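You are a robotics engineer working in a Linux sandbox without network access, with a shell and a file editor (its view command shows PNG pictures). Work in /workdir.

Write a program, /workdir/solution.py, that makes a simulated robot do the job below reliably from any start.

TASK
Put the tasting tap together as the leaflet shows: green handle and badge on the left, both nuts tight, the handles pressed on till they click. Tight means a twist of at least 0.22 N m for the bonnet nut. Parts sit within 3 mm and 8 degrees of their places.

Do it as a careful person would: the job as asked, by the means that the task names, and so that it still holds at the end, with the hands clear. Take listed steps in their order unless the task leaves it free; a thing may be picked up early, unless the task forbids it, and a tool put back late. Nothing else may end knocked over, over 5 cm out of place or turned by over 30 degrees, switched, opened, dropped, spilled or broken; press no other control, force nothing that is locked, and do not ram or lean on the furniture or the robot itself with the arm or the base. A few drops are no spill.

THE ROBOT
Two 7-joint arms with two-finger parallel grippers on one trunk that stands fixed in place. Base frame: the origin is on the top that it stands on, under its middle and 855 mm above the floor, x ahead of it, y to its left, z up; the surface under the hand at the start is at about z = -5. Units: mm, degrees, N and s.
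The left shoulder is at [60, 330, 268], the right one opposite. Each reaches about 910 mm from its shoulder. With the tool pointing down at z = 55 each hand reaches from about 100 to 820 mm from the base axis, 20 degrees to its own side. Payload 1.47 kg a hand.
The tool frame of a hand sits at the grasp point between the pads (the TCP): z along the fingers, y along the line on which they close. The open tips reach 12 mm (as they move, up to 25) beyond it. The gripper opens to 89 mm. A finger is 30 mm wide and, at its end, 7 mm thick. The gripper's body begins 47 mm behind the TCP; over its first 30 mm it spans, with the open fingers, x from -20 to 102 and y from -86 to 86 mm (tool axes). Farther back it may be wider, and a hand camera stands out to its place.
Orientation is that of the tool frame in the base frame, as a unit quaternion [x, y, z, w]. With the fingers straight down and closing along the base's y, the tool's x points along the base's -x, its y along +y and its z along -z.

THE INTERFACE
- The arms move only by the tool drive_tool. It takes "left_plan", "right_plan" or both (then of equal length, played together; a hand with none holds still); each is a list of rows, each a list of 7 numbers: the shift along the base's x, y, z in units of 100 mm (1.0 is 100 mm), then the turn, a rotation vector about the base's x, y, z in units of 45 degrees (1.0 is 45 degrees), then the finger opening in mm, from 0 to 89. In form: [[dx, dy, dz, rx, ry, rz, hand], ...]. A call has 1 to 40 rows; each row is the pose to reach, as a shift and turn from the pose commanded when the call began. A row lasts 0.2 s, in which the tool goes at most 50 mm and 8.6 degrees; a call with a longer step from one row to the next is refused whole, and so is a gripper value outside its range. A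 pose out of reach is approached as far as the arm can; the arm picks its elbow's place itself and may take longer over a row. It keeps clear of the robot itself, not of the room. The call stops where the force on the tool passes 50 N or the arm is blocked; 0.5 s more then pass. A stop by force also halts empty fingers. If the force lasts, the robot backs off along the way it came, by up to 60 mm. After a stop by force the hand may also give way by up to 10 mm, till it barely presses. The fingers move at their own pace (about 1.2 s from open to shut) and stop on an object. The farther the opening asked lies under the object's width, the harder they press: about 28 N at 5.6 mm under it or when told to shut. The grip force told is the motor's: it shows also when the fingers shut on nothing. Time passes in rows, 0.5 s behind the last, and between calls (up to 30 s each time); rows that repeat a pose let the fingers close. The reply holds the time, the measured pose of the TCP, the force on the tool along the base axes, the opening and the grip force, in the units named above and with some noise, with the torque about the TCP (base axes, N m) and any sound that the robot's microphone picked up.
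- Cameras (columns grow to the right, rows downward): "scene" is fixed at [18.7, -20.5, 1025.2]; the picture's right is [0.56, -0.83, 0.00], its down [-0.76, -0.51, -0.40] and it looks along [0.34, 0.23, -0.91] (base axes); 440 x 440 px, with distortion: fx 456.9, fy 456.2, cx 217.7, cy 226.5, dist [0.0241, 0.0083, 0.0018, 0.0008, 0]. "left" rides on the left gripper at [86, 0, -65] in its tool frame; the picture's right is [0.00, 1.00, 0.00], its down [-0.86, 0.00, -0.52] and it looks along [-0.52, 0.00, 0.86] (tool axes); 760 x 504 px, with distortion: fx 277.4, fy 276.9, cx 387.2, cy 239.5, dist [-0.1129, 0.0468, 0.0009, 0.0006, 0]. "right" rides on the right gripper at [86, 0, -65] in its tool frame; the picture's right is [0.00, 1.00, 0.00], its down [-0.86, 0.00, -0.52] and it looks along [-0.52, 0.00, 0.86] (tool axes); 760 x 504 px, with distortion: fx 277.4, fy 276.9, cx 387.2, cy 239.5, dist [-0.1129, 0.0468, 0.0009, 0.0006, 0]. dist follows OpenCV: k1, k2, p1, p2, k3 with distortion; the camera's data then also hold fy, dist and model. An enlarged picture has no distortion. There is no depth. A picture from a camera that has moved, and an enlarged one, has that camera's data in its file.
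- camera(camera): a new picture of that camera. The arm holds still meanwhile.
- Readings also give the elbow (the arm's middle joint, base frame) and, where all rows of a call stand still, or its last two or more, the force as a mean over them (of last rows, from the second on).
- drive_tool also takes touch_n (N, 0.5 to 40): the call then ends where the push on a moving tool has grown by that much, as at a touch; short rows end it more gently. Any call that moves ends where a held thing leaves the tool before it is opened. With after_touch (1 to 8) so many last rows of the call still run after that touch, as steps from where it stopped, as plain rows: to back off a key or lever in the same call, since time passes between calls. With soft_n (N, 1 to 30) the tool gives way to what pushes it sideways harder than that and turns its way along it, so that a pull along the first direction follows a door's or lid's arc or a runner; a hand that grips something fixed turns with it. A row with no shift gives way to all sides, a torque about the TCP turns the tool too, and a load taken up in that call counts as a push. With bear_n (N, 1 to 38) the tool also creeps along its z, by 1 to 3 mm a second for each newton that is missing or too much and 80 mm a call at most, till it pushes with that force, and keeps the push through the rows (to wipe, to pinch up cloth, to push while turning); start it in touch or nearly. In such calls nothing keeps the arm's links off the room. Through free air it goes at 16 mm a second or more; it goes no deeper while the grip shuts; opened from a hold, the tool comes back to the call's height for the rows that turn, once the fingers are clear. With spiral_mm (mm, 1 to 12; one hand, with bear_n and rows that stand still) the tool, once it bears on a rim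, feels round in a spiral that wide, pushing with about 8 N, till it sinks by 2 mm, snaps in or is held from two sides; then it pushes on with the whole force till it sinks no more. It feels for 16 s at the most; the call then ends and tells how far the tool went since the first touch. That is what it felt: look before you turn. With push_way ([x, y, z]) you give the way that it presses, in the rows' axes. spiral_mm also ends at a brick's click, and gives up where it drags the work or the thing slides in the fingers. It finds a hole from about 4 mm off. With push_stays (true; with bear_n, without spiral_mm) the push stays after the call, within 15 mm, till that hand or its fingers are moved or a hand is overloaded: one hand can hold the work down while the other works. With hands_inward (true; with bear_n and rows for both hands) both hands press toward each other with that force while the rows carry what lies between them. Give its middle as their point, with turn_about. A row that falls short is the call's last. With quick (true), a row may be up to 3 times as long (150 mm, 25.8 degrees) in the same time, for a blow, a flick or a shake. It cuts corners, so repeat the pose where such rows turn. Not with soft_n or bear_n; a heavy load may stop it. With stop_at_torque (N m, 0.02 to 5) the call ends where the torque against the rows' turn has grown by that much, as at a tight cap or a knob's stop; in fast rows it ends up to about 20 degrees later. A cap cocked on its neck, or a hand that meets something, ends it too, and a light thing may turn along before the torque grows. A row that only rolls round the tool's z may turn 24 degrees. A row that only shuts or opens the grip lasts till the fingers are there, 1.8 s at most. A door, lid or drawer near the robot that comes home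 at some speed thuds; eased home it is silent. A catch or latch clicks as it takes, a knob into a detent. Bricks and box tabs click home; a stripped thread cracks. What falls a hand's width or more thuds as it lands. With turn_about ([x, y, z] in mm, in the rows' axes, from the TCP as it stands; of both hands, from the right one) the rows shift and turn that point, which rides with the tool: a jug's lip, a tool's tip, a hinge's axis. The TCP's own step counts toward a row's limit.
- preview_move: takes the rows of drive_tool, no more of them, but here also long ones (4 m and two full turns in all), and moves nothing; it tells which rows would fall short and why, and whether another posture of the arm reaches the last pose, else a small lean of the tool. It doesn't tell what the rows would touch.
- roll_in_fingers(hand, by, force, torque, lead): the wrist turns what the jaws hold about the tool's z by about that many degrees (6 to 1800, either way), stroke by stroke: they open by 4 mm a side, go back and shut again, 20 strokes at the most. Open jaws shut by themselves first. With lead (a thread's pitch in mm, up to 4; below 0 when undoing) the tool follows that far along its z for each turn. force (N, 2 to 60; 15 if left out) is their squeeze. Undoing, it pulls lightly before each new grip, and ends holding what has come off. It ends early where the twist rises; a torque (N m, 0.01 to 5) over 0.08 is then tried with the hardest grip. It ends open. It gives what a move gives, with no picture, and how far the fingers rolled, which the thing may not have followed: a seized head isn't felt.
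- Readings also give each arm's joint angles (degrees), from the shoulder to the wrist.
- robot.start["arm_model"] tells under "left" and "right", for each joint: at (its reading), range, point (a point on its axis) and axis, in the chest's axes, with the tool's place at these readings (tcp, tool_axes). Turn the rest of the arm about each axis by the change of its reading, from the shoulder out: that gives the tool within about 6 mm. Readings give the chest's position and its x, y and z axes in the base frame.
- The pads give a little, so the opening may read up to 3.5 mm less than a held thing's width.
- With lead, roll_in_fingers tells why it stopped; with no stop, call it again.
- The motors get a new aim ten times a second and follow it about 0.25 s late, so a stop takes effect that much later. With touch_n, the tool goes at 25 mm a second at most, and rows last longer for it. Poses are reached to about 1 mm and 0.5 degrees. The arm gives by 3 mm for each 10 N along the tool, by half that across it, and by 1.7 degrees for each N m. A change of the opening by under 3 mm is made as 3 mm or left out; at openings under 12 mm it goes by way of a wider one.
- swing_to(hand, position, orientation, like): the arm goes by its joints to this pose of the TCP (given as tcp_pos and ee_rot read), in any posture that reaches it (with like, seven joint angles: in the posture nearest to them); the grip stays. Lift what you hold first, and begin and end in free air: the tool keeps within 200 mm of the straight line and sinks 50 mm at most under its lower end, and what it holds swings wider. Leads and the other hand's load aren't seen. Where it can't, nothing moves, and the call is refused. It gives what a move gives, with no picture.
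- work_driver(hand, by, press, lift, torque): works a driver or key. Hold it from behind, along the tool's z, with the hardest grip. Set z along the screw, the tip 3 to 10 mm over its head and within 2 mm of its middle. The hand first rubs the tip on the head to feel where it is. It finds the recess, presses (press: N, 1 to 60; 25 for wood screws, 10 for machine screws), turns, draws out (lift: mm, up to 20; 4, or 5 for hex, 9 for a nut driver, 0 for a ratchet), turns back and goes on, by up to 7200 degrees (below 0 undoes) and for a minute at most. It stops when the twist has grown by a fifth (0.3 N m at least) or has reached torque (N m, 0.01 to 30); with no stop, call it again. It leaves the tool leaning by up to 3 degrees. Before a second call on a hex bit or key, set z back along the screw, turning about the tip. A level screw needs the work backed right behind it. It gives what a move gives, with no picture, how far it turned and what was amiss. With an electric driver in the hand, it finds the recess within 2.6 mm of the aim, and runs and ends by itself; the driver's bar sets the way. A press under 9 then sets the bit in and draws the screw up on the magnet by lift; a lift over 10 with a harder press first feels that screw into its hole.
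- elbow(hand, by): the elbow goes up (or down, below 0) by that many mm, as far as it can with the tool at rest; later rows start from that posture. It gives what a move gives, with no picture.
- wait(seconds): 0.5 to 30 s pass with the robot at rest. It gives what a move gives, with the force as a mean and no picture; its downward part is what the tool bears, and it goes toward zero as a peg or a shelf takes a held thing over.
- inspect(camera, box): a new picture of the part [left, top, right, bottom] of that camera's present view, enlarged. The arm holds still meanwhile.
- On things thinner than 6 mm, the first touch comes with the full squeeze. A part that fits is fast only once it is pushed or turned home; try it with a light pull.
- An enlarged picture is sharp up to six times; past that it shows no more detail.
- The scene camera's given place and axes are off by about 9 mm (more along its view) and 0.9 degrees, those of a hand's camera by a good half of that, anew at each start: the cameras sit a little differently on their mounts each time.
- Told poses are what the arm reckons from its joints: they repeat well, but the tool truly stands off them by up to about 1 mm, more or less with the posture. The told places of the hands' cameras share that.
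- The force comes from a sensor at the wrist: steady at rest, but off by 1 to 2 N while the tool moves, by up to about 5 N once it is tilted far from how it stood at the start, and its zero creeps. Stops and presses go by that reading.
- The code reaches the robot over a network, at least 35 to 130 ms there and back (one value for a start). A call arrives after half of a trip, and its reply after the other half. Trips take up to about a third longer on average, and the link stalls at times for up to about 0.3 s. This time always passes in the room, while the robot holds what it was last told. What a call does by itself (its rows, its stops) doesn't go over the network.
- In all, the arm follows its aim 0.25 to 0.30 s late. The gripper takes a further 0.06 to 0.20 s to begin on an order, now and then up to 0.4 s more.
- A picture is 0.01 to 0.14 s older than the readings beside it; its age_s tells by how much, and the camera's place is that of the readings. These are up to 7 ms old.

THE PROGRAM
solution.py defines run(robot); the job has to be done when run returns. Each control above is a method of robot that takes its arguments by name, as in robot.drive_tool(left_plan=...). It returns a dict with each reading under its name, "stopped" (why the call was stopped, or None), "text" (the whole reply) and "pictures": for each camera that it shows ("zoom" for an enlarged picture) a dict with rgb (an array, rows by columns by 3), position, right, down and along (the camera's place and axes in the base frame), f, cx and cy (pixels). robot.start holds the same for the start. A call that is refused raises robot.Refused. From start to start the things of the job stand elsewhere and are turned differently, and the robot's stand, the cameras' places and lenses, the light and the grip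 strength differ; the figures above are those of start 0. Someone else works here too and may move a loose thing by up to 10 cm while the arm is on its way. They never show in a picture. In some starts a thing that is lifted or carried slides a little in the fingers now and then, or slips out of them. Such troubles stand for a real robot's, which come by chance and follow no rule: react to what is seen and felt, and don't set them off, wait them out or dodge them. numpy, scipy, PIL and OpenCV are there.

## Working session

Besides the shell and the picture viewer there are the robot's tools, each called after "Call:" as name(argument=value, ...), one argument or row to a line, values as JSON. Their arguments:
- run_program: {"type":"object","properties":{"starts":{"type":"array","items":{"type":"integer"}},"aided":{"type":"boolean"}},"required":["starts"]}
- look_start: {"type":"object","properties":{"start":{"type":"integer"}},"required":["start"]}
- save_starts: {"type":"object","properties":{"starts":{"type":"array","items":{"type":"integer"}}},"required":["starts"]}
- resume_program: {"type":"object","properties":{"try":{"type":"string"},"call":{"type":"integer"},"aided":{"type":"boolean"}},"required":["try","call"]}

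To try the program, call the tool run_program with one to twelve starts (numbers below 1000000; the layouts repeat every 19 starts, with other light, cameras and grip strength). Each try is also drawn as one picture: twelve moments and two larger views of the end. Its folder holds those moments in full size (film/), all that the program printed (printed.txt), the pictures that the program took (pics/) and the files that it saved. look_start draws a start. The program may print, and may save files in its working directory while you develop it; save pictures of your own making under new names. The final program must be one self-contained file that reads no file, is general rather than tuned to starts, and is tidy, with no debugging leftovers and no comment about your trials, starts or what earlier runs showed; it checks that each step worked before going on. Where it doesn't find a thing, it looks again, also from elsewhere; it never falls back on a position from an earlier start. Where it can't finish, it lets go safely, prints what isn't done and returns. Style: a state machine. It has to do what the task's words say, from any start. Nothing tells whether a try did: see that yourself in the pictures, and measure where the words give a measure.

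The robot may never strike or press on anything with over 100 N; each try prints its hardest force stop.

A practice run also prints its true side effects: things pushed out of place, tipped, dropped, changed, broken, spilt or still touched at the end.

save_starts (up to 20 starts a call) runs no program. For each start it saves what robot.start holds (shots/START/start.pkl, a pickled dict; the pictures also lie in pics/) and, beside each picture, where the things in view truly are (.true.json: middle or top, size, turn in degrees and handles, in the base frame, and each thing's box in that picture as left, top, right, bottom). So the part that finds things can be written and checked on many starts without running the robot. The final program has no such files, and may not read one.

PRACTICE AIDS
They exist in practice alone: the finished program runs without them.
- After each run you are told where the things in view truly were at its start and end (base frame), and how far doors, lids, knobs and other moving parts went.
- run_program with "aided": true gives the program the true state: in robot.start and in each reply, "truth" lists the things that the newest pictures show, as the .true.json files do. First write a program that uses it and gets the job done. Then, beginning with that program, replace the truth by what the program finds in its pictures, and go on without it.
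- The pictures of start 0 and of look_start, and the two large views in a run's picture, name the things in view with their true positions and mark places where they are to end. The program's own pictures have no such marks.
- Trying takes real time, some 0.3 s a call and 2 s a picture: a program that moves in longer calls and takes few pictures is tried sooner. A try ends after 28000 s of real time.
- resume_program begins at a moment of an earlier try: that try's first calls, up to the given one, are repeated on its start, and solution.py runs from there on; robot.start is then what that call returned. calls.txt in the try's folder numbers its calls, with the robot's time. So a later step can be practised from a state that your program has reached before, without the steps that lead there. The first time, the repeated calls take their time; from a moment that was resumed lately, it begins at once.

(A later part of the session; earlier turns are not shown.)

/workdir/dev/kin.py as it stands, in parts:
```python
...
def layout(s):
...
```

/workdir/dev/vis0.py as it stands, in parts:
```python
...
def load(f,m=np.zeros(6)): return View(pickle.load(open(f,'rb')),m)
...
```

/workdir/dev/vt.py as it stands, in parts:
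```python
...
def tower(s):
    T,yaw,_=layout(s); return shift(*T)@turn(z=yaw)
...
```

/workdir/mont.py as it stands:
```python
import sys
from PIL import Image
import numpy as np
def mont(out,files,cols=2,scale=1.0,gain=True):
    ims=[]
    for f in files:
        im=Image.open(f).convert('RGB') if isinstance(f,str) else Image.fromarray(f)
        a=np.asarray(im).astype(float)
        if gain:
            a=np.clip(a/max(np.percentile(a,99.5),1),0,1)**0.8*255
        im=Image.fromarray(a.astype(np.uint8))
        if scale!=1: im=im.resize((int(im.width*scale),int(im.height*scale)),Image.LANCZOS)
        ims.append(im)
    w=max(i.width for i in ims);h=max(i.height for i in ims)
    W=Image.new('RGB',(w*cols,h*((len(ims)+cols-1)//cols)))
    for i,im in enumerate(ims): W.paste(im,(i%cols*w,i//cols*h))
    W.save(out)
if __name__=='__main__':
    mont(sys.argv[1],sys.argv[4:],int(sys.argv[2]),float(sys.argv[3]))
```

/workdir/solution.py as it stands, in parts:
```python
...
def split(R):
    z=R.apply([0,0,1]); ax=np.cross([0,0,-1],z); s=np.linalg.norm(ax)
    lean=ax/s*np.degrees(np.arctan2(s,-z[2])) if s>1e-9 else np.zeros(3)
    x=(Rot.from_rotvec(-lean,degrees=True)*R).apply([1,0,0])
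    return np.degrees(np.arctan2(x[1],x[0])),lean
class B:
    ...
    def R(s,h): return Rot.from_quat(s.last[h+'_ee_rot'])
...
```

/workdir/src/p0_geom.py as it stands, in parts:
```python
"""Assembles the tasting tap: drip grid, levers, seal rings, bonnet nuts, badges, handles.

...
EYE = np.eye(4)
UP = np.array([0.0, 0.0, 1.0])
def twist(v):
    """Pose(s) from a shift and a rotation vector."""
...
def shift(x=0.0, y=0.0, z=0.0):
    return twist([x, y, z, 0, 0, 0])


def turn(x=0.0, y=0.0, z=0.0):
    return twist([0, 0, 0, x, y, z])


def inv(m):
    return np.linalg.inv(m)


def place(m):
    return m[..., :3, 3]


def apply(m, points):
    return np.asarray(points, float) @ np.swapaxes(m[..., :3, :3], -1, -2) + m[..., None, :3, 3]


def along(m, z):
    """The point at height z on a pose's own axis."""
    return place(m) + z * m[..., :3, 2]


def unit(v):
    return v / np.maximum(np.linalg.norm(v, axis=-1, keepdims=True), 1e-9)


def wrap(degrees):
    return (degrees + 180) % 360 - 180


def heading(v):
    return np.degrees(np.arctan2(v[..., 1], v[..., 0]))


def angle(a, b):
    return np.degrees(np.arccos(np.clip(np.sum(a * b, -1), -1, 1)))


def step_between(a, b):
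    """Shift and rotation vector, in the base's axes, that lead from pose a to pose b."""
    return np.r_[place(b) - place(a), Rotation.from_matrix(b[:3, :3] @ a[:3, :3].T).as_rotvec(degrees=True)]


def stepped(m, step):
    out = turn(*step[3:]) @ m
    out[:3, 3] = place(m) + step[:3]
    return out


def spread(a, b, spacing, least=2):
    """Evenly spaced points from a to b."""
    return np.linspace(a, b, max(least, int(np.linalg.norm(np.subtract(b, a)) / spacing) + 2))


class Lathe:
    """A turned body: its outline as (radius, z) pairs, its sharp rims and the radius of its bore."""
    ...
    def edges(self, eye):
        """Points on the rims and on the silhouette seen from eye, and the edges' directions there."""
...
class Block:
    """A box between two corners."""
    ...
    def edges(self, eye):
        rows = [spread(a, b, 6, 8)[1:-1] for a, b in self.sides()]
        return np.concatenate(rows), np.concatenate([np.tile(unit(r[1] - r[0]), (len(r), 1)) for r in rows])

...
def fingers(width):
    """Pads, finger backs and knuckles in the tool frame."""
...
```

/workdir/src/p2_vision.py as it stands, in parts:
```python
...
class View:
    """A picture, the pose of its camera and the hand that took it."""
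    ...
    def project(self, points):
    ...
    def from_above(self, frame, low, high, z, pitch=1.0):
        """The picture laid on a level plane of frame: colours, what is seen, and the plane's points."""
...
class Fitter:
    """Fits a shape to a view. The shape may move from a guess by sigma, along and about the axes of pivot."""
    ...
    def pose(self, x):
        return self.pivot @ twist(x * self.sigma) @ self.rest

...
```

View /tmp/m1.png

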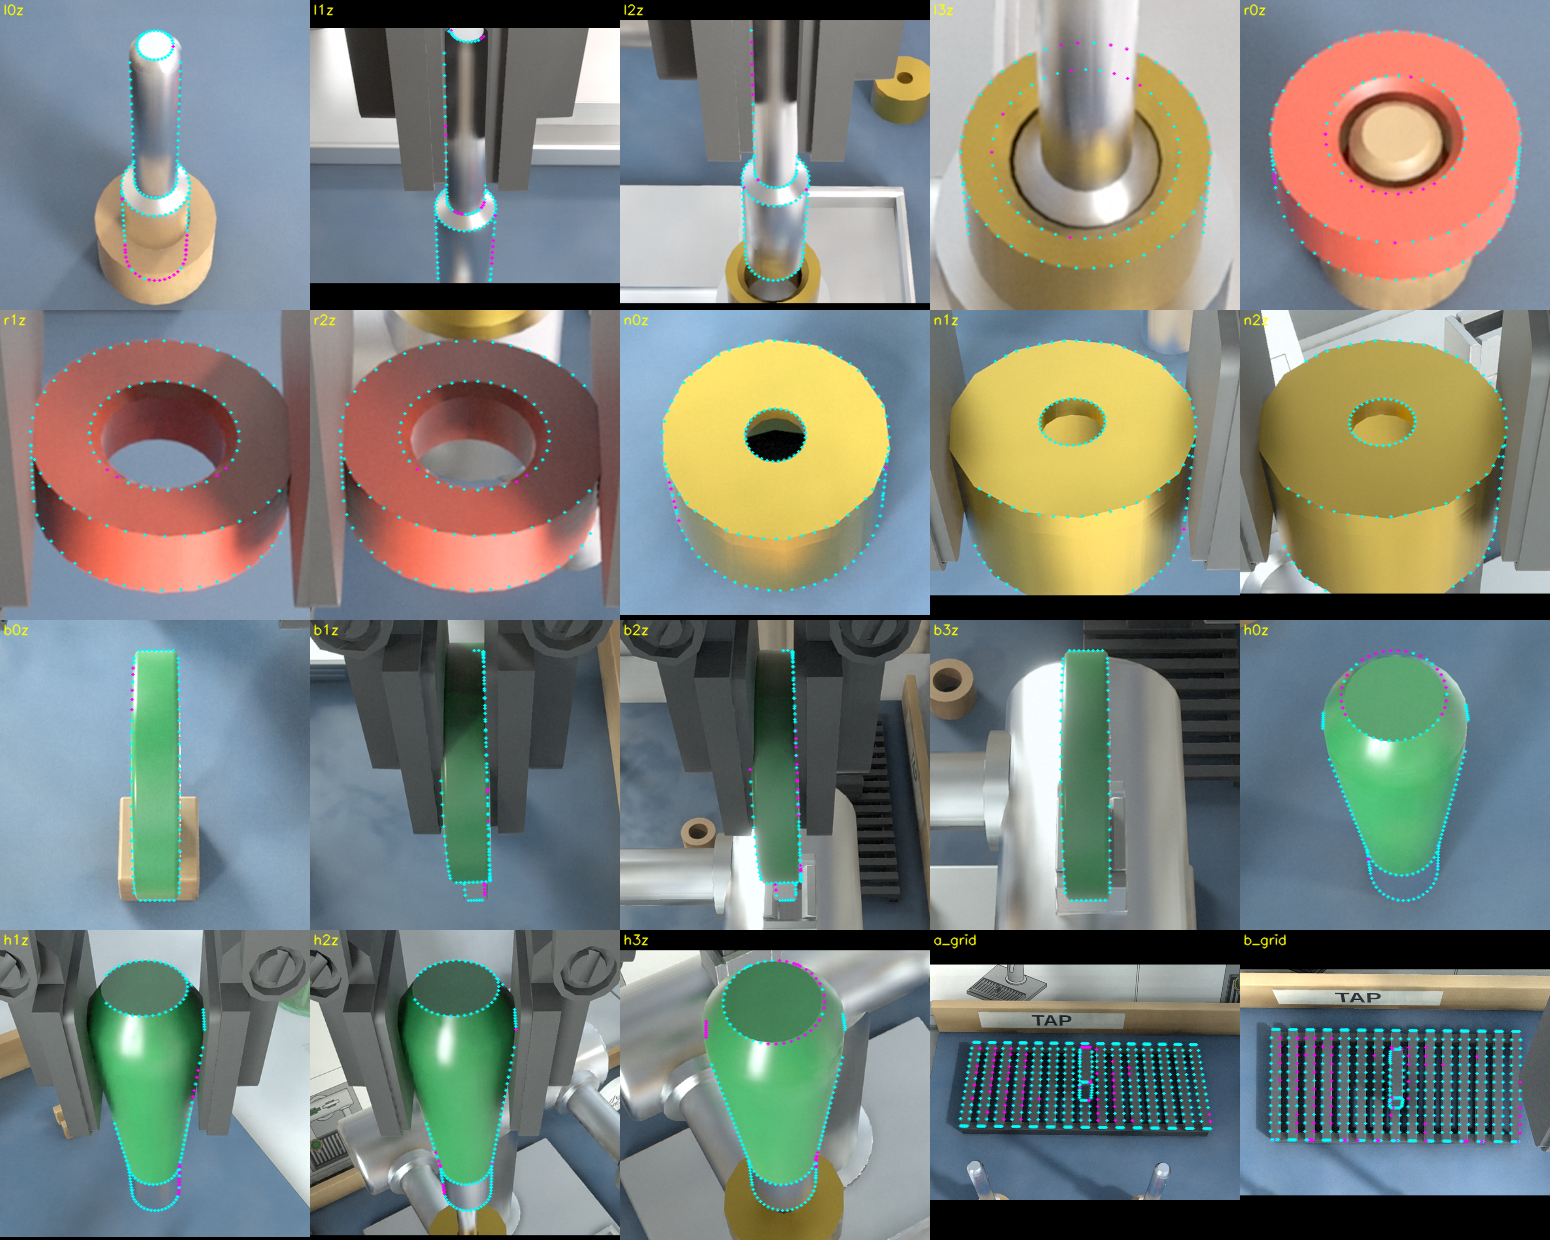

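```bash
cd /workdir
cd src && cat > p3_arm.py <<'E'
# ---------------------------------------------------------------- the arms

class Trouble(Exception):
    """A step didn't go as it should."""


class Chain:
    """Kinematics of one arm, for many postures at once."""

    def __init__(self, start, side):
        model = start["arm_model"][side]
        chest = EYE.copy()
        chest[:3] = np.transpose([*start["chest axes"], start["chest position"]])
        self.zero = np.array(model["at"], float)
        self.points = apply(chest, model["point"])
        self.axes = unit(np.array(model["axis"], float)) @ chest[:3, :3].T
        self.tool = chest @ np.r_[np.transpose([*model["tool_axes"], model["tcp"]]), EYE[3:]]
        self.limits = np.array(model["range"], float) + [4, -4]
        self.limits[3] = 45, 169        # neither stretched out nor folded against the shoulder
        self.limits[5, 1] = 135         # the camera keeps off the forearm

    def forward(self, q):
        """Tool poses, and a point on and the direction of each joint's axis."""
        m = np.tile(EYE, (len(q), 1, 1))
        points, axes = [], []
        for point, axis, turned in zip(self.points, self.axes, (q - self.zero).T):
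            points.append(m[:, :3, :3] @ point + place(m))
            axes.append(m[:, :3, :3] @ axis)
            joint = twist(turned[:, None] * np.r_[0, 0, 0, axis])
            joint[:, :3, 3] = point - joint[:, :3, :3] @ point
            m = m @ joint
        return m @ self.tool, np.stack(points, 1), np.stack(axes, 1)

    def follow(self, q, goals, weights=1.0, rounds=3):
        """The least joint motion that takes the tools to goals, as the controller makes it; NaN if there is none."""
        lost = np.isnan(q).any(1)
        q = np.where(lost[:, None], self.zero, q)
        for _ in range(rounds + 1):
            tool, points, axes = self.forward(q)
            turned = Rotation.from_matrix(goals[..., :3, :3] @ np.swapaxes(tool[:, :3, :3], 1, 2)).as_rotvec()
            error = np.c_[place(goals) - place(tool), 200 * turned]
            slopes = np.concatenate([np.cross(axes, place(tool)[:, None] - points), 200 * axes], 2).swapaxes(1, 2) * weights
            pull = np.linalg.solve(slopes @ slopes.swapaxes(1, 2) + 25 * np.eye(6), error[..., None])
            step = np.degrees(slopes.swapaxes(1, 2) @ pull)[..., 0] * weights
            q = q + step / np.maximum(1, np.abs(step[:, :6]).max(1, keepdims=True) / 25)
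        return np.where((lost | (np.linalg.norm(error, axis=1) > 1))[:, None], np.nan, q)

    def postures(self, goals):
        """For each goal, postures with the elbow at several places and the wrist either way round."""
        seeds = np.array([[0, -20, elbow, 120, 180 * flip, 60 - 120 * flip, 0]
                          for flip in (0, 1) for elbow in (0, -20, 20, -45, 45)], float)
        q = np.tile(seeds, (len(goals), 1))
        goals = np.repeat(goals, len(seeds), 0)
        q[:, 0] = self.axes[0, 2] * heading(along(goals, -250) - self.points[0]) - q[:, 2]
        tool, _, axes = self.forward(q)
        have, want = tool[:, :3, 0], goals[:, :3, 0]
        q[:, 6] = np.degrees(np.arctan2((np.cross(have, want) * axes[:, 6]).sum(1), (have * want).sum(1)))
        return wrap(self.follow(q, goals, np.array([1, 1, 0, 1, 1, 1, 1.0]), 9)).reshape(-1, len(seeds), 7)

    def slack(self, q):
        """Degrees left to the nearest joint limit."""
        return np.nan_to_num(np.minimum(q - self.limits[:, 0], self.limits[:, 1] - q).min(-1), nan=-1.0)

    def links(self, q):
        """Balls (x, y, z, radius) that cover the arm, from the shoulder to the flange."""
        tool, points, axes = self.forward(q)
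        shoulder, elbow, wrist = points[:, 1], points[:, 3], points[:, 5]
        upper = unit(points[:, 2] - shoulder)
        fore = axes[:, 4] * np.sign((axes[:, 4] * (wrist - elbow)).sum(1, keepdims=True))
        cover = [(shoulder + 95 * axes[:, 1], 52), (shoulder + 95 * axes[:, 1] + 100 * upper, 50), (shoulder, 58),
                 (shoulder + 130 * upper, 55), (shoulder + 220 * upper, 52), (elbow, 58), (elbow + 95 * axes[:, 3], 54),
                 ((elbow + wrist) / 2 - 85 * fore + 65 * axes[:, 3], 54), (wrist - 170 * fore, 58),
                 (wrist - 110 * fore, 52), (wrist - 55 * fore, 52), (wrist, 56), (wrist - 55 * axes[:, 5], 50),
                 (along(tool, -250) - 50 * axes[:, 5], 54), (along(tool, -250), 58), (along(tool, -185), 50)]
        return np.stack([np.c_[centre, np.full(len(q), r)] for centre, r in cover], 1)


def flipped(q):
    return np.abs(q[..., 4]) > 100


class Arm:
    """One arm with its gripper and camera. It keeps track of the commanded pose, which the rows refer to."""

    def __init__(self, robot, side):
        self.robot, self.side = robot, side
        self.sign = 1 if side == "left" else -1
        self.chain = Chain(robot.start, side)
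        self.mount, self.tower = EYE, EYE
        self.sounds, self.wide = "", None
        self.read(robot.start)
        self.aim, self.opening = self.tool, min(self.width, 89.0)

    def read(self, reply):
        self.tool = twist([*reply[self.side + "_tcp_pos"], *Rotation.from_quat(reply[self.side + "_ee_rot"]).as_rotvec(degrees=True)])
        self.q = np.array(reply[self.side + "_joint angles"], float)
        self.force = np.array(reply[self.side + "_ft_force"], float)
        self.width = reply[self.side + "_width"]
        self.sounds += str(reply.get("heard", ""))
        return reply["stopped"]

    def drive(self, steps, **options):
        rows = [[*(step[:3] / 100), *(step[3:] / 45), self.opening] for step in np.array(steps, float)]
        return self.read(self.robot.drive_tool(**{self.side + "_plan": np.array(rows).tolist()}, **options))

    def line(self, goal, stride=35.0, touch=None):
        """Goes straight to goal, at most stride mm a row. Returns why it stopped short, if it did."""
        step = step_between(self.aim, goal)
        count = int(np.clip(np.ceil(max(np.linalg.norm(step[:3]) / stride, np.linalg.norm(step[3:]) / 7)), 1, 40))
        stopped = self.drive(np.linspace(0 * step, step, count + 1)[1:], **({"touch_n": touch} if touch else {}))
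        if stopped and touch:
            done = (place(self.tool) - place(self.aim)) @ step[:3] / max(step[:3] @ step[:3], 1e-9)
            self.aim = stepped(self.aim, done * step)
        else:
            self.aim = goal
        if np.linalg.norm(place(self.tool) - place(self.aim)) > 2 and (stopped or np.linalg.norm(self.force) < 6):
            self.aim = self.tool
        return stopped

    def lift(self, height, stride=25.0):
        return self.line(shift(z=height) @ self.aim, stride)

    def swing(self, q):
        goal = self.chain.forward(q[None])[0][0]
        turned = Rotation.from_matrix(goal[:3, :3])
        stopped = self.read(self.robot.swing_to(hand=self.side, position=place(goal).tolist(),
                                                orientation=turned.as_quat().tolist(), like=q.tolist()))
        self.aim = self.tool if stopped else twist([*place(goal), *turned.as_rotvec(degrees=True)])
        return stopped

    def grip(self, opening):
        """Sets the opening and waits till the fingers stand still."""
        self.opening = opening
        for _ in range(4):
            before = self.width
            self.drive(np.zeros((2, 6)))
            if abs(self.width - opening) < 1 or abs(self.width - before) < 0.4:
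                break

    def camera(self):
        return View(self.robot.camera(camera=self.side)["pictures"][self.side], self.mount, self.tool, self.width)

    def lens(self):
        """The camera's present geometry, without taking a picture."""
        view = View(self.robot.start["pictures"][self.side], EYE, self.tool, self.width)
        view.pose = self.tool @ self.camera_on_tool @ self.mount
        view.eye = place(view.pose)
        return view

    def zoom(self, points, margin):
        """An enlarged picture of points and of margin mm round them."""
        lens = self.lens()
        uv = lens.project((np.asarray(points)[:, None] + margin * np.r_[lens.pose[:3, :2].T, -lens.pose[:3, :2].T]).reshape(-1, 3))
        low, high = np.clip(uv.min(0), 0, lens.size), np.clip(uv.max(0), 0, lens.size)
        half = lens.size * np.clip(((high - low) / lens.size).max(), 1 / 6, 0.98) / 2
        middle = np.clip((low + high) / 2, half, lens.size - half)
        reply = self.robot.inspect(camera=self.side, box=[int(v) for v in (*(middle - half), *(middle + half))])
        return View(reply["pictures"]["zoom"], self.mount, self.tool, self.width)

    def measure(self, shape, guess, sigma, pivot=None):
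        view = self.zoom(apply(guess, shape.extent), 2 * max(sigma[:3]) + 3)
        return Fitter(view, shape, guess, sigma, pivot).fit()


E
python - <<'E'
import re
s=open('p3_arm.py').read()
s=s.replace('''        self.sounds, self.wide = "", None
        self.read(robot.start)
''','''        self.sounds = ""
        self.read(robot.start)
        self.camera_on_tool = inv(self.tool) @ View(robot.start["pictures"][side]).told
''')
open('p3_arm.py','w').write(s)
E
cat > p1_kit.py <<'E'
# ---------------------------------------------------------------- the kit
# The tower's frame has its origin on the board under the tower, x away from the robot and y to the left.

@dataclass(eq=False)
class Shape:
    """What a thing looks like. Its frame has its foot at the origin and z along its axis."""
    colour: str
    bodies: list
    core: np.ndarray                                # points that show its colour from any side
    balls: np.ndarray                               # (x, y, z, radius), covering it
    rests: list = field(default_factory=list)       # ways it can lie: (tilt, height of its core, headings)

    def __post_init__(self):
        self.balls = np.array(self.balls, float)
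        self.middle = self.core[:, 2].mean()
        self.extent = np.concatenate([body.edges(np.array([0.0, 0.0, 1e4]))[0] for body in self.bodies])


def hoops(*circles):
    a = np.arange(8) * np.pi / 4
    return np.concatenate([np.c_[r * np.cos(a), r * np.sin(a), np.full(8, z)] for r, z in circles])


def rod(a, b, radius):
    centres = spread(a, b, 1.1 * radius)
    return np.c_[centres, np.full(len(centres), radius)]


def moved(pose, balls):
    centres = apply(pose, balls[:, :3])
    return np.concatenate([centres, np.broadcast_to(balls[:, 3:], centres.shape[:-1] + (1,))], -1)


def handle_shape(colour):
    body = Lathe([(8.5, 0), (8.5, 18), (13.3, 72), (12.5, 79), (9, 84)], [(8.5, 0), (8.5, 18), (9, 84)])
    return Shape(colour, [body], hoops((7, 24), (8, 40), (10, 56), (11.5, 72), (8, 82)),
                 [(0, 0, z, r) for z, r in ((5, 9.5), (17, 9.5), (30, 11), (44, 12), (58, 13), (72, 14.5))],
                 [(0, 55, "tower"), (86, 12, "lengthwise")])


def badge_shape(colour):
    face = shift(z=40.5) @ turn(y=90)
    disc = Lathe([(23.5, -4), (23.5, 4)], [(23.3, -4), (23.3, 4)], at=face)
    return Shape(colour, [disc, Block((-2.5, -8, 0), (2.5, 8, 19))], apply(face, hoops((21.5, -2), (19, 2))),
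                 np.c_[np.r_[apply(face, hoops((17, 0))), [(0, 0, 40), (0, 0, 8)]], np.full(10, 8)],
                 [(0, 40, "tower"), (90, 4, "any")])


SLATS = np.linspace(-80.5, 80.5, 15)
COLLAR = Shape("brass", [Lathe([(11, 0), (11, 16)], [(11, 16), (8.25, 16)], 8.4)], hoops((9.6, 16), (9.6, 12)), [(0, 0, 7, 13)])
GRID = Shape("black", [Block((-37, y - 3, 10), (37, y + 3, 10)) for y in SLATS[[0, 1, -2, -1]]] + [Block((-15, -4, 10), (15, 4, 30))],
             np.array(list(product((-32, 0, 32), SLATS, [10]))),
             list(product((-27, -9, 9, 27), np.linspace(-74, 74, 9), [5], [12])) + [(0, 0, 18, 16)], [(0, 10, "crosswise")])
LEVER = Shape("steel", [Lathe([(6.5, 0), (6.5, 30), (4, 32.5), (4, 73), (2.8, 75)], [(6.5, 0), (6.5, 30), (4, 32.5), (2.8, 75)])],
              hoops((5.3, 31), (2, 45), (2, 60), (2, 75)), np.r_[rod((0, 0, 5), (0, 0, 28), 7.5), rod((0, 0, 36), (0, 0, 71), 5)],
              [(0, 53, "tower"), (90, 6.5, "lengthwise")])
RING = Shape("red", [Lathe([(10, 0), (10, 6)], [(10, 0), (10, 6), (5.6, 6)], 5.8)], hoops((8.5, 6), (7, 6), (8.5, 2)),
             [(0, 0, 1, 10.5)], [(0, 11, "tower")])
NUT = Shape("brass", [Lathe([(17.3, 0), (17.3, 20)], [(17.3, 0), (17.3, 20), (4.6, 20), (11.5, 0)], 4.8)], hoops((15, 20), (8, 20), (15, 6)),
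            [(0, 0, 8, 19)], [(0, 13, "tower"), (180, 7, "tower"), (90, 17, "any")])
HANDLES = {colour: handle_shape(colour) for colour in ("green", "white")}
BADGES = {colour: badge_shape(colour) for colour in ("green", "white")}

TAPS = {"left": shift(-30, 57.5), "right": shift(-30, -57.5)}
SLOTS = {"left": shift(58.7, 26.5, 190), "right": shift(58.7, -26.5, 190)}
COLOURS = {"left": "green", "right": "white"}
TRAY = shift(-55.5, 0, 12)
COLLAR_Z, LEVER_Z, RING_Z, NUT_Z, HANDLE_Z = 176, 160, 192, 182, 217
BOARD = (-165, -340), (155, 340)
BASE = (-100, -100), (100, 100)
THREAD_PITCH, NUT_TORQUE = 2.0, 0.32


def grips(holds, leans):
    """Tool poses in a part's frame, each with a cost. A hold is the height on the part at which the pads
    touch, how far that lies from the finger tips and from the pads' middle line, and its cost."""
    return [(shift(z=height) @ turn(x=180) @ turn(y=lean) @ shift(-aside, 0, bite - 24.5), cost + abs(lean) / 25)
            for height, bite, offset, cost in holds for aside in {offset, -offset} for lean in {*leans, *(-a for a in leans)}]


@dataclass(eq=False)
class Handling:
    """How a kind of part is taken and put in."""
    grips: list
    spins: tuple            # turns about the part's axis at which it can be held
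    width: float            # between the pads
    squeeze: float          # the opening asked for while it is held
    way_in: list            # places that it passes on its way to the seat, from the seat
    proud: float = 0.0      # how far above its seat it rests till it is fastened
    enough: float = 2.0     # how far above that it may be let go


ALL_ROUND = tuple(range(0, 360, 15))
TAKE_GRID = Handling(grips([(24, 5, 9, 0), (24, 4, 13, 0.4)], (11, 14, 18)), (0, 180), 8, 0, [(-50, 0, 24), (0, 0, 24)], enough=3)
TAKE_LEVER = Handling(grips([(62, 10, 0, 0)], (0, 15, 30)) + grips([(52, 4, 11, 0)], (45, 55)), ALL_ROUND, 8, 0, [(0, 0, 56)], enough=4)
TAKE_RING = Handling(grips([(3, 4, 0, 0), (3, 2, 0, 0.5), (3, 1.5, 11, 1.5)], (0, 10, 20, 30, 38)), ALL_ROUND, 19, 18, [(0, 0, 60)], enough=12)
TAKE_NUT = Handling(grips([(13, 9, 0, 0), (15, 5, 0, 0.4), (12, 9, 6, 0.6)], (0, 12, 24, 45)), ALL_ROUND, 34.5, 0, [(0, 0, 66)], 6)
TAKE_BADGE = Handling(grips([(50, 13, 0, 0)], (0, 12, 24)), (90, 270), 8, 0, [(0, 0, 36)])
TAKE_HANDLE = Handling(grips([(72, 20, 0, 0)], (0, 12, 24)) + grips([(72, 8, 7, 0), (72, 5, 9, 1)], (45, 55, 65, 75)),
                       ALL_ROUND, 26.5, 0, [(0, 0, 36)], 1, 4)


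@dataclass(eq=False)
class Step:
    name: str
    shape: Shape
    handling: Handling
    seat: np.ndarray        # where the part ends, in the tower's frame
    tap: str = None


def leaflet():
    steps = [Step("drip grid", GRID, TAKE_GRID, TRAY)]
    for name, shape, handling, z in (("lever", LEVER, TAKE_LEVER, LEVER_Z), ("seal ring", RING, TAKE_RING, RING_Z),
                                     ("bonnet nut", NUT, TAKE_NUT, NUT_Z)):
        steps += [Step(f"{side} {name}", shape, handling, TAPS[side] @ shift(z=z), side) for side in TAPS]
    steps += [Step(f"{colour} badge", BADGES[colour], TAKE_BADGE, SLOTS[side]) for side, colour in COLOURS.items()]
    return steps + [Step(f"{colour} handle", HANDLES[colour], TAKE_HANDLE, TAPS[side] @ shift(z=HANDLE_Z), side)
                    for side, colour in COLOURS.items()]


E
python - <<'E'
s=open('p0_geom.py').read()
s+='''PALM = Block((-20, -53, -165), (26, 53, -47))
HAND = [PALM, Block((-59, -22, -130), (-20, 22, -86)), Block((76, -15, -106), (114, 15, -66)), Block((26, -8, -140), (80, 8, -98))]
HAND_BALLS = np.array([(0, 0, -10, 60), (0, 0, -75, 90), (0, 0, -135, 65), (90, 0, -90, 35)], float)


'''
open('p0_geom.py','w').write(s)
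E
cat > p4_plan.py <<'E'
# ---------------------------------------------------------------- planning

# The bench's bay round the board, in the tower's frame: bench top, board, tower base, tray, the board's rail,
# side frame, the leaning leaflet in three steps, the back frame, and the strip where the drinks are kept.
FAR = 3000
BAY = np.array([((-FAR, -FAR, -FAR), (FAR, FAR, -9)), ((*BOARD[0], -FAR), (*BOARD[1], 0)), ((*BASE[0], 0), (*BASE[1], 12)),
                ((-98, -89, 0), (-13, 89, 24)), ((140, -340, 0), (FAR, 340, 26)), ((-135, 390, 0), (FAR, FAR, FAR)),
                ((165, -FAR, 0), (FAR, FAR, 90)), ((205, -FAR, 0), (FAR, FAR, 180)), ((255, -FAR, 0), (FAR, FAR, 270)),
                ((315, -FAR, 0), (FAR, FAR, FAR)), ((-10, -FAR, -9), (FAR, -430, 270)), ((-125, -FAR, -9), (FAR, -485, 165))], float)
TOWER = np.concatenate([rod((58, 0, 20), (58, 0, 150), 27), rod((58, -72, 163), (58, 72, 163), 29),
                        rod((58, -30, 194), (58, 30, 194), 12)] + [moved(tap, np.r_[
                            rod((0, 0, 150), (0, 0, 168), 15), rod((10, 0, 163), (62, 0, 163), 13),
                            rod((-5, 0, 143), (-20, 0, 116), 7)]) for tap in TAPS.values()])
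MAST = np.r_[rod((35, 0, 20), (35, 0, 90), 65), rod((35, 0, 150), (35, 0, 800), 35)]


def box_gap(points, low, high):
    out = np.maximum(low - points, points - high)
    return np.linalg.norm(np.maximum(out, 0), axis=-1) + np.minimum(out.max(-1), 0)


def ball_gap(some, others):
    """Least distance between a set of balls (on the last axis but one) and other balls."""
    apart = np.linalg.norm(some[..., :, None, :3] - others[..., None, :, :3], axis=-1)
    return (apart - some[..., :, None, 3] - others[..., None, :, 3]).min((-1, -2))


class Planner:
    """Finds postures and ways for one arm that keep clear of the bay, of the robot and of the given balls."""

    def __init__(self, arm, other, balls):
        self.arm, self.chain, self.to_tower = arm, arm.chain, inv(arm.tower)
        self.balls = np.concatenate([balls, moved(arm.tower, TOWER), MAST,
                                     other.chain.links(other.q[None])[0], moved(other.tool, HAND_BALLS)])
        self.column = rod(self.chain.points[0] * [1, 1, 0], self.chain.points[0], 66)

    def bay_gap(self, points):
        points = points @ self.to_tower[:3, :3].T + place(self.to_tower)
        return np.min([box_gap(points, low, high) for low, high in BAY], 0)

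    def hand_gaps(self, tools, width):
        """Least distance of the fingers' ends from the bay, and any other least distance of the hand."""
        blocks = fingers(width) + HAND
        dots = np.concatenate([block.dots(16 if block.high[2] > 0 else 40) for block in blocks])
        bay = self.bay_gap(apply(tools, dots))
        near = np.linalg.norm(self.balls[:, :3] - along(tools, -70)[:, None], axis=2).min(0) < 190 + self.balls[:, 3]
        centres, radii = apply(inv(tools), self.balls[near, :3]), self.balls[near, 3]
        gaps = [(box_gap(centres, block.low, block.high) - radii).min(1, initial=60) for block in blocks]
        return bay[:, dots[:, 2] > 0].min(1), np.min(gaps + [bay[:, dots[:, 2] <= 0].min(1)], 0)

    def arm_gap(self, q):
        links = self.chain.links(q)
        hand = np.concatenate([links[:, -5:], moved(self.chain.forward(q)[0], HAND_BALLS * [1, 1, 1, 0.7])], 1)
        return np.min([(self.bay_gap(links[:, 3:, :3]) - links[:, 3:, 3]).min(1), ball_gap(links[:, 3:], self.balls),
                       ball_gap(hand, self.column), ball_gap(hand, links[:, :4])], 0)

    def rate(self, paths, widths):
        """Rates paths of tool poses. Gives each posture's cost, infinite if it won't do, and its joints at the path's start."""
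        cost = np.where(angle(paths[:, -1, :3, 2], -UP) < 80, 0.0, np.inf)
        for k in range(paths.shape[1] - 1, -1, -1):
            for width in widths:
                live = np.flatnonzero(np.isfinite(cost))
                if len(live):
                    tips, rest = self.hand_gaps(paths[live, k], width)
                    cost[live] = np.maximum(cost[live], np.where((tips > 0.4) & (rest > 1), 8 / (np.abs(rest) + 2), np.inf))
        live = np.flatnonzero(np.isfinite(cost))
        ends = self.chain.postures(paths[live if len(live) else [0], -1])
        total, joints = np.full((len(paths), ends.shape[1]), np.inf), np.zeros((len(paths),) + ends.shape[1:])
        which, posture = np.nonzero(self.chain.slack(ends[:len(live)]) > 0)
        if len(which):
            q, slack, gap = ends[which, posture], np.inf, np.inf
            for k in range(paths.shape[1] - 1, -1, -1):
                q = self.chain.follow(q, paths[live[which], k])
                slack = np.minimum(slack, self.chain.slack(q))
                if k in (0, paths.shape[1] - 1):
                    gap = np.minimum(gap, self.arm_gap(np.nan_to_num(q)))
            rating = cost[live[which]] + 30 / (np.abs(gap) + 5) + 5 / (np.abs(slack) + 3) + np.abs(q[:, 2]) / 150 + 1.5 * flipped(q)
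            total[live[which], posture] = np.where((slack > 0) & (gap > 8), rating, np.inf)
            joints[live[which], posture] = np.nan_to_num(q)
        return total, joints

    def choices(self, paths, widths, penalty=0.0):
        """(cost, index of the path, joints at its start) of all that will do, the best first."""
        cost, joints = self.rate(paths, widths)
        cost = cost + np.reshape(penalty, (-1, 1))
        order = zip(*np.unravel_index(np.argsort(cost, axis=None), cost.shape))
        return [(cost[i, j], i, joints[i, j]) for i, j in order if np.isfinite(cost[i, j])]

    def climb(self, q, width):
        """Postures along a straight rise from q, as far as that is free."""
        tool, ladder = self.chain.forward(q[None])[0], [q]
        for rise in np.arange(30, 470 - tool[0, 2, 3], 30):
            q = self.chain.follow(ladder[-1][None], shift(z=rise) @ tool)
            if self.chain.slack(q)[0] < -1e-9 or self.arm_gap(q)[0] < 4 or self.hand_gaps(shift(z=rise) @ tool, width)[1][0] < -1:
                break
            ladder.append(q[0])
        return ladder

    def free(self, q0, q1, width, load):
        """Whether the straight way in joint space is clear."""
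        q = np.linspace(q0, q1, 3 + int(np.abs((q1 - q0) * [1, 1, 1, 1, 1, 1, 0.4]).max() / 4))
        tools = self.chain.forward(q)[0]
        if min(gap.min() for gap in self.hand_gaps(tools, width)) < 14:
            return False
        if load is not None:
            balls = moved(tools, load)
            if min(ball_gap(balls, self.balls).min(), (self.bay_gap(balls[..., :3]) - balls[..., 3]).min()) < 14:
                return False
        gap = self.arm_gap(q)
        return gap.min() >= min(15, gap[0] - 2, gap[-1] - 2)

    def route(self, q0, q1, width, load=None):
        """Postures to swing through between a rise from q0 and a descent to q1, or None."""
        up, down = self.climb(q0, width), self.climb(q1, width)
        pairs = {(min(i, len(up) - 1), min(j, len(down) - 1)) for i, j in product((0, 1, 3, 5, 7, 9, 11, 14), repeat=2)}
        for i, j in sorted(pairs, key=sum):
            if self.free(up[i], down[j], width, load):
                return [up[i], down[j]]
        stops = np.array([self.arm.tower @ shift(x, self.arm.sign * y, 400) @ turn(z=spin) @ turn(x=180)
                          for x, y, spin in product((0, 70), (60, 190), (0, 90, 180, 270))])
        detours = sorted((q for _, _, q in self.choices(stops[:, None], [width])), key=lambda q: apart(q0, q) + apart(q, q1))
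        for q in detours[:30]:
            first = next((a for a in up[::-3] if self.free(a, q, width, load)), None)
            last = next((b for b in down[::-3] if first is not None and self.free(q, b, width, load)), None)
            if last is not None:
                return [first, q, last]
        return None

    def halves(self, q0, q1):
        """Splits a swing till each piece keeps near its chord."""
        start, middle, end = place(self.chain.forward(np.linspace(q0, q1, 3))[0])
        bulge = middle - (start + end) / 2
        if np.linalg.norm(bulge) < 90 and bulge[2] > -25:
            return [q1]
        return self.halves(q0, (q0 + q1) / 2) + self.halves((q0 + q1) / 2, q1)

    def travel(self, q, load=None):
        """Takes the arm to posture q. False, with nothing moved, if no way is found."""
        arm = self.arm
        way = self.route(arm.q, q, max(arm.width, arm.opening), load)
        if way is None:
            return False
        top, goal = self.chain.forward(np.array([way[0], q]))[0]
        stopped = top[2, 3] > arm.tool[2, 3] + 10 and arm.lift(top[2, 3] - arm.tool[2, 3], 40)
        for a, b in zip(way, way[1:]):
            for piece in self.halves(a, b):
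                stopped = stopped or arm.swing(piece)
        stopped = stopped or (arm.aim[2, 3] > goal[2, 3] + 10 and arm.line(goal))
        if stopped or np.linalg.norm(place(arm.tool) - place(goal)) > 5:
            raise Trouble(f"the {arm.side} arm stopped on its way ({stopped})")
        return True

    def go(self, paths, width):
        """Takes the empty hand to the start of the best of some paths, and gives that path."""
        paths = np.array(paths)
        ranked = sorted(self.choices(paths, [width]), key=lambda c: c[0] + apart(self.arm.q, c[2]))
        for _, index, q in ranked[:8]:
            if self.travel(q):
                return paths[index]
        raise Trouble(f"the {self.arm.side} arm finds no way")


def apart(q0, q1):
    """Cost of the swing between two postures."""
    return np.abs(q1 - q0).max() / 200 + np.abs(q1 - q0)[:6].max() / 200


def levelled(pose):
    """The same axis and foot, turned about the axis till y lies level."""
    z = pose[:3, 2]
    return shift(*place(pose)) @ turn(z=heading(z)) @ turn(y=angle(z, UP))


def way_down(tool, height=70.0):
    """Tool poses from above to a grasp, as steeply as the plane of the fingers allows."""
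    y = tool[:3, 1]
    way = unit(UP - y[2] * y)
    return [shift(*(way * d)) @ tool for d in (height, height / 2, height / 5, 0)]


def way_in(seat, handling, grip):
    """Tool poses that take a part, held with grip, to where it rests on its seat."""
    marks = np.array(handling.way_in + [(0, 0, handling.proud)], float)
    marks = np.concatenate([spread(a, b, 30)[:-1] for a, b in zip(marks, marks[1:])] + [marks[-1:]])
    return [seat @ shift(*mark) @ grip for mark in marks]


@dataclass
class Transfer:
    """How to take a part and put it down: the grip in the part's frame at either end, and the postures to start from."""
    cost: float
    take_grip: np.ndarray
    take_q: np.ndarray
    put_grip: np.ndarray
    put_q: np.ndarray


def transfers(taker, putter, pose, seat, handling, opening):
    """Ways to move a part from pose to seat, the best first."""
    spins = len(handling.spins)
    grips = np.array([turn(z=spin) @ grip for grip, _ in handling.grips for spin in handling.spins])
    costs = np.repeat([cost for _, cost in handling.grips], spins)
    costs = costs + np.where(angle((pose @ grips)[:, :3, 2], -UP) < 55, 0, np.inf)
    widths, found = [opening, handling.width], []
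    some = np.flatnonzero(np.isfinite(costs))
    if not len(some):
        return found
    takes = [(c, some[i], q) for c, i, q in taker.choices(np.array([way_down(pose @ g) for g in grips[some]]), widths, costs[some])]
    for family in list(dict.fromkeys(i // spins for _, i, _ in takes)):
        mine = [take for take in takes if take[1] // spins == family]
        if found and mine[0][0] > min(t.cost for t in found):
            break
        kin = grips[family * spins:(family + 1) * spins]
        puts = putter.choices(np.array([way_in(seat, handling, g) for g in kin]), [handling.width + 14])
        for flip in (False, True):
            pairs = product([t for t in mine if flipped(t[2]) == flip][:25], [p for p in puts if flipped(p[2]) == flip][:25])
            options = [Transfer(a + b + apart(taker.arm.q, qa) + apart(qa, qb), grips[i], qa, kin[j], qb)
                       for (a, i, qa), (b, j, qb) in pairs]
            found += sorted(options, key=lambda t: t.cost)[:12:3]
    return sorted(found, key=lambda t: t.cost)


E
cat > ../dev/pt.py <<'E'
exec(open('/workdir/dev/vt.py').read())
import time
class FakeRobot:
    def __init__(s,n): s.start=pickle.load(open(f'/workdir/shots/{n}/start.pkl','rb'))
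def setq(arm,q): arm.q=q; arm.tool=arm.aim=arm.chain.forward(q[None])[0][0]
def parts(n):
    T=tower(n); out=[]
    for t in layout(n)[2]:
        c=np.array(t['centre']); p=apply(inv(T),[c])[0]
        if t['name']=='bonnet nut':
            d=(-1,0) if p[0]<-140 else (0,-1); R=turn(z=heading(T[:3,0])+heading(np.array(d)))@turn(y=t['tilt']); out.append([NUT,shift(*c)@R@shift(z=-10)])
        if t['name']=='tap handle': out.append([HANDLES['green'],shift(*c)@turn(z=t['yaw'])@turn(y=t['tilt'])@shift(z=-42)])
    for sh,p in((GRID,(90,225,0)),(LEVER,(-10,190,0)),(LEVER,(-10,280,0)),(RING,(-95,190,12)),(RING,(-95,280,12)),(BADGES['green'],(90,-255,0)),(BADGES['white'],(90,-170,0))): out.append([sh,T@shift(*p)])
    return out
def park(a): return [[a.tower@shift(20,250 if a.sign>0 else -280,400)@turn(z=90*a.sign)@turn(x=180)]]
def test(n):
    r=FakeRobot(n); A={h:Arm(r,h) for h in('left','right')}; T=tower(n); P=parts(n); done=[]; o=f'{n}:'; t0=time.time()
    for a in A.values(): a.tower=T
    oth=lambda a:A['right' if a.side=='left' else 'left']
    hold=moved(T,np.array([(-10,190,8,16),(-10,280,8,16),(-95,190,8,10),(-95,280,8,10),(90,-255,8,15),(90,-170,8,15),(-10,-255,18,6),(-10,-170,18,6),(-10,-255,8,6),(-10,-170,8,6)],float))
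    balls=lambda ex=None,tap=0: np.concatenate([hold]+[moved(p[1],p[0].balls) for p in P if p is not ex]+[moved(T@s.seat,s.shape.balls) for s in done if s.tap!=tap]+[moved(T@TAPS[k]@shift(z=COLLAR_Z),COLLAR.balls) for k in TAPS if k!=tap])
    def gopark(a):
        pl=Planner(a,oth(a),balls()); ch=sorted(pl.choices(np.array(park(a)),[60]),key=lambda c:c[0]+apart(a.q,c[2]))
        for c in ch[:8]:
            if pl.route(a.q,c[2],60) is not None: setq(a,c[2]); return ''
        return ' NOPARK'+a.side
    for a in A.values(): o+=gopark(a)
    for st in leaflet():
        c=[p for p in P if p[0] is st.shape or (st.shape in HANDLES.values() and p[0] in HANDLES.values())]
        if not c: o+=' (none)'; continue
        p=c[0]; a=A['left' if apply(inv(T),[place(p[1])])[0,1]>0 else 'right']
        if st.name=='left bonnet nut': o+=gopark(A['left'])
        tk=Planner(a,oth(a),balls(p)); pu=Planner(a,oth(a),balls(p,st.tap or 0)); ok=None; w=st.handling.width+20
        tr=transfers(tk,pu,p[1],T@st.seat,st.handling,w)
        for k,t in enumerate(tr[:10]):
            r1=tk.route(a.q,t.take_q,w); r2=r1 and tk.route(t.take_q,t.put_q,st.handling.width,moved(inv(t.take_grip),st.shape.balls))
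            if r2: ok=t; break
        if ok: o+=f' {st.name.split()[-1][0]}[{t.cost:.1f} t{angle(t.take_grip[:3,2],-UP):.0f}{"F" if flipped(t.take_q) else ""}{"*"*k}{"v"*(len(r1)+len(r2)-4)}]'; setq(a,t.put_q)
        else: o+=f' {st.name.upper()}({len(tr)})'
        P=[x for x in P if x is not p]; done.append(st)
    print(o+gopark(A['right']),round(time.time()-t0),'s',flush=True)
if __name__=='__main__':
    for n in map(int,sys.argv[1:]): test(n)
E
cd ../dev; export OMP_NUM_THREADS=1; (python pt.py 0 1 2 3 4 5 6 7 8 > /tmp/a.txt 2>&1 & python pt.py 9 10 11 12 13 14 15 16 17 18 > /tmp/b.txt 2>&1; wait); cat /tmp/a.txt /tmp/b.txt
```

```text
0: NOPARKleft DRIP GRID(23) LEFT LEVER(36) RIGHT LEVER(44) LEFT SEAL RING(0) RIGHT SEAL RING(0) NOPARKleft n[3.7 t0] n[3.6 t0] b[4.1 t0] WHITE BADGE(12) h[3.7 t12] h[2.5 t0] 28 s
1: NOPARKleft DRIP GRID(0) LEFT LEVER(32) RIGHT LEVER(44) LEFT SEAL RING(0) RIGHT SEAL RING(0) NOPARKleft n[3.6 t0] n[3.9 t12] b[3.9 t0] b[3.6 t0] GREEN HANDLE(0) h[2.4 t0] 29 s
2: DRIP GRID(0) l[3.5 t15] l[3.8 t15] LEFT SEAL RING(0) RIGHT SEAL RING(0) n[3.7 t0] n[6.4 t45] b[3.7 t0] b[3.4 t0] h[10.3 t75] h[7.3 t65] 11 s
3: g[7.8 t11] l[3.5 t15] l[4.1 t15] LEFT SEAL RING(0) RIGHT SEAL RING(0) n[3.2 t0] n[2.9 t0] b[3.2 t0] b[3.2 t0] h[7.5 t65] h[2.7 t0] 14 s
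4: g[5.8 t14] l[2.4 t0] l[3.0 t0] LEFT SEAL RING(0) RIGHT SEAL RING(0) n[3.3 t0] n[5.8 t45] b[3.4 t0] b[3.2 t0] h[2.8 t0] h[2.2 t0] 13 s
5: g[7.7 t14] l[3.2 t0] l[3.9 t15] LEFT SEAL RING(0) RIGHT SEAL RING(0) n[3.3 t0] n[3.2 t12] b[3.1 t0] b[3.1 t0] h[9.1 t65] h[2.6 t0] 13 s
6: NOPARKleft DRIP GRID(4) LEFT LEVER(36) RIGHT LEVER(36) LEFT SEAL RING(0) RIGHT SEAL RING(0) NOPARKleft n[3.3 t0] n[3.4 t12] b[3.1 t0] b[3.1 t0] h[2.7 t0] h[2.2 t0] 23 s
7: NOPARKleft DRIP GRID(4) l[3.5 t15] l[3.6 t15] LEFT SEAL RING(0) RIGHT SEAL RING(0) n[4.0 t12] n[3.8 t0] b[4.4 t12] b[4.3 t0] GREEN HANDLE(0) WHITE HANDLE(0) 14 s
8: g[5.2 t14] l[2.0 t0] l[2.7 t0] LEFT SEAL RING(0) RIGHT SEAL RING(0) n[3.3 t0] n[3.4 t12] b[3.4 t0] b[3.2 t0] GREEN HANDLE(0) WHITE HANDLE(0) 11 s
9: DRIP GRID(9) l[2.5 t0] l[3.1 t0] LEFT SEAL RING(0) RIGHT SEAL RING(0) n[4.1 t12] n[7.4 t45] b[3.5 t0] b[3.9 t0] h[9.9 t75] WHITE HANDLE(0) 18 s
10: g[5.5 t14] l[2.1 t0] l[2.8 t0] LEFT SEAL RING(0) RIGHT SEAL RING(0) n[3.2 t0] n[3.4 t12] b[3.5 t0] b[3.3 t0] h[8.3 t75] WHITE HANDLE(0) 14 s
11: g[7.0 t14] l[2.8 t0] l[3.4 t0] LEFT SEAL RING(0) RIGHT SEAL RING(0) n[3.2 t0] n[3.4 t12] b[3.2 t0] b[3.8 t0] h[13.2 t75] h[2.8 t0] 15 s
12: g[7.5 t14*] l[2.7 t0] l[3.0 t0] LEFT SEAL RING(0) RIGHT SEAL RING(0) n[3.9 t12] n[6.4 t45] b[3.6 t0] b[3.3 t0] h[3.3 t12] h[2.4 t0] 14 s
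13: g[5.6 t14] l[2.0 t0] l[2.5 t0] LEFT SEAL RING(0) RIGHT SEAL RING(0) n[5.1 t24] n[6.1 t24] b[3.5 t0] b[3.2 t0] h[3.5 t12] h[2.7 t0] 14 s
14: g[7.1 t11] l[2.1 t0] l[2.7 t0] LEFT SEAL RING(0) RIGHT SEAL RING(0) n[4.9 t12] n[6.3 t24] b[3.5 t0] b[3.2 t0] h[3.5 t12] h[2.7 t0] 12 s
15: g[9.6 t11] l[3.7 t15] l[4.1 t15] LEFT SEAL RING(0) RIGHT SEAL RING(0) n[3.7 t12] n[3.8 t12] b[3.4 t0] b[3.3 t0] h[5.1 t45] h[7.0 t75] 12 s
16: g[7.8 t14] l[3.0 t0] l[3.5 t15] LEFT SEAL RING(0) RIGHT SEAL RING(0) n[3.7 t12] n[4.9 t24] b[3.5 t0] b[3.3 t0] h[3.2 t12] h[2.3 t0] 14 s
17: g[6.9 t14] l[2.8 t0] l[3.4 t0] LEFT SEAL RING(0) RIGHT SEAL RING(0) n[3.2 t0] n[3.9 t12] b[3.2 t0] b[3.2 t0] h[7.4 t75] h[2.6 t0] 14 s
18: NOPARKleft DRIP GRID(0) LEFT LEVER(32) RIGHT LEVER(40) LEFT SEAL RING(0) RIGHT SEAL RING(0) NOPARKleft n[3.5 t0] n[3.7 t12] b[3.8 t0] b[3.6 t0] h[8.3 t65v] h[2.6 t0] 21 s
```

```bash
cd /workdir/dev && cat > /tmp/t.py <<'E'
exec(open('/workdir/dev/pt.py').read().split("if __name__")[0])
ims=[]
for n in (1,2,3,5,7,8,9,10,11,15,17,18):
    st=FakeRobot(n).start; T=tower(n); best=None
    for c in('right','scene'):
        a=Arm(FakeRobot(n),'right'); v=View(st['pictures'][c],EYE,a.tool if c=='right' else None,89)
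        im,seen,_=v.from_above(T,(-180,-480),(160,-80),12)
        ok=seen[40:,40:260].mean()
        if c=='right' and ok>.8 or c=='scene': break
    im=(np.clip(im/np.percentile(im,98),0,1)**.7*255).astype(np.uint8)
    for sh,p in parts(n):
        if sh is HANDLES['green']:
            u=(apply(inv(T),[along(p,0),along(p,84)])[:,:2]-[-180,-480]).astype(int); cv2.arrowedLine(im,tuple(u[0].tolist()),tuple(u[1].tolist()),(255,0,0),1)
    im=np.ascontiguousarray(im.transpose(1,0,2)[::-1,::-1]); cv2.putText(im,f'{n} {c}',(3,14),0,.5,(255,255,0)); ims.append(im)
mont('/tmp/m1.png',ims,4,1,False)
for n in (1,2,18,7):
    r=FakeRobot(n); a=Arm(r,'left'); b=Arm(r,'right'); T=a.tower=b.tower=tower(n); setq(b,b.chain.postures(np.array(park(b))[0])[0,0])
    pl=Planner(a,b,np.zeros((0,4))); res=[]
    for g,_ in TAKE_GRID.grips:
        for sp in (0,180):
            P=np.array(way_in(T@TRAY,TAKE_GRID,turn(z=sp)@g)); tips,rest=pl.hand_gaps(P,22)
            if rest.min()<1: continue
            q=a.chain.postures(P[-1:])[0]; sl=gap=99
            for k in range(len(P)-1,-1,-1): q=a.chain.follow(q,P[k]); sl=np.minimum(sl,a.chain.slack(q)); gap=np.minimum(gap,pl.arm_gap(np.nan_to_num(q)))
            for j in range(10):
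                if not np.isnan(q[j,0]): res.append((round(min(sl[j],gap[j]-8),1),round(sl[j]),round(gap[j]),sp,round(angle(g[:3,2],-UP)),round(rest.min()),np.round(q[j]).astype(int).tolist()))
    print(n); [print('  ',*x) for x in sorted(res,reverse=True)[:4]]
E
python /tmp/t.py; grep -h '^left' ../runs/007_start2/printed.txt ../runs/008_start7/printed.txt | sed 's/err.*\] \[\(.*,.*\)\] \[/\1/' | cut -c1-100 | awk 'NR%2==0'
```

```text
1
   17.2 17 35 180 18 7 [21, -5, 51, 152, 152, -32, 106]
   17.2 17 35 0 18 7 [21, -5, 51, 152, 152, -32, -74]
   16.9 17 30 180 18 11 [22, -5, 51, 152, 152, -32, 107]
   16.8 17 30 0 18 11 [22, -5, 51, 152, 152, -32, -73]
2
   -6.5 -2 2 180 11 4 [67, -28, 4, 171, -15, 34, -96]
   -6.5 -2 2 0 11 2 [67, -28, 4, 171, -15, 34, 84]
   -7.3 -2 1 180 14 3 [68, -27, 4, 171, -21, 34, -90]
   -7.3 -2 1 0 14 2 [68, -27, 4, 171, -21, 34, 90]
18
   17.9 18 29 180 18 7 [21, -3, 52, 151, 150, -33, 110]
   17.9 18 29 0 18 7 [21, -3, 52, 151, 150, -33, -70]
   17.8 18 26 180 18 7 [48, -2, 26, 151, 148, -33, 113]
   17.8 18 26 0 18 7 [48, -2, 26, 151, 148, -33, -67]
7
   10.3 10 53 180 11 4 [74, -12, -10, 159, 156, -32, 94]
   10.2 10 53 0 11 2 [74, -12, -10, 159, 156, -32, -86]
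   9.3 9 54 180 14 3 [59, -11, 7, 160, 155, -30, 97]
   9.3 9 54 0 14 2 [59, -11, 7, 160, 155, -30, -83]
left [367. 314. 125.] 1 -2.7, -35.0, 8.4, 171.3, 7.0, 27.9, 0.0]
left [367. 314.  46.] 1 -3.1, -12.1, 9.3, 174.7, 7.0, 1.0, 0.1]
left [367. 314. 125.] 1 -2.3, -35.2, 7.7, 171.5, 6.5, 27.8, -0.3]
left [174.  87. 285.] 1 11.7, -55.9, 34.9, 141.3, 28.4, 89.2, 33.5]
left [174.  87. 120.] 1 21.7, -62.1, 63.0, 166.5, 46.6, 56.2, 40.0]
left [225.  87.  75.] 1 17.7, -32.2, 57.3, 169.2, 26.3, 26.9, 49.1]
left [225.  87.  53.] 1 17.9, -25.1, 55.5, 170.5, 15.6, 19.6, 57.8"stopped in row 14 (left hand): th
left [194.  87.  85.] 1 31.2, -36.3, 49.8, 171.0, 21.6, 32.1, 58.3]
left [334. 368. 300.] 9 -5.7, -53.8, -1.3, 150.4, -1.9, 69.5, 3.0]
```

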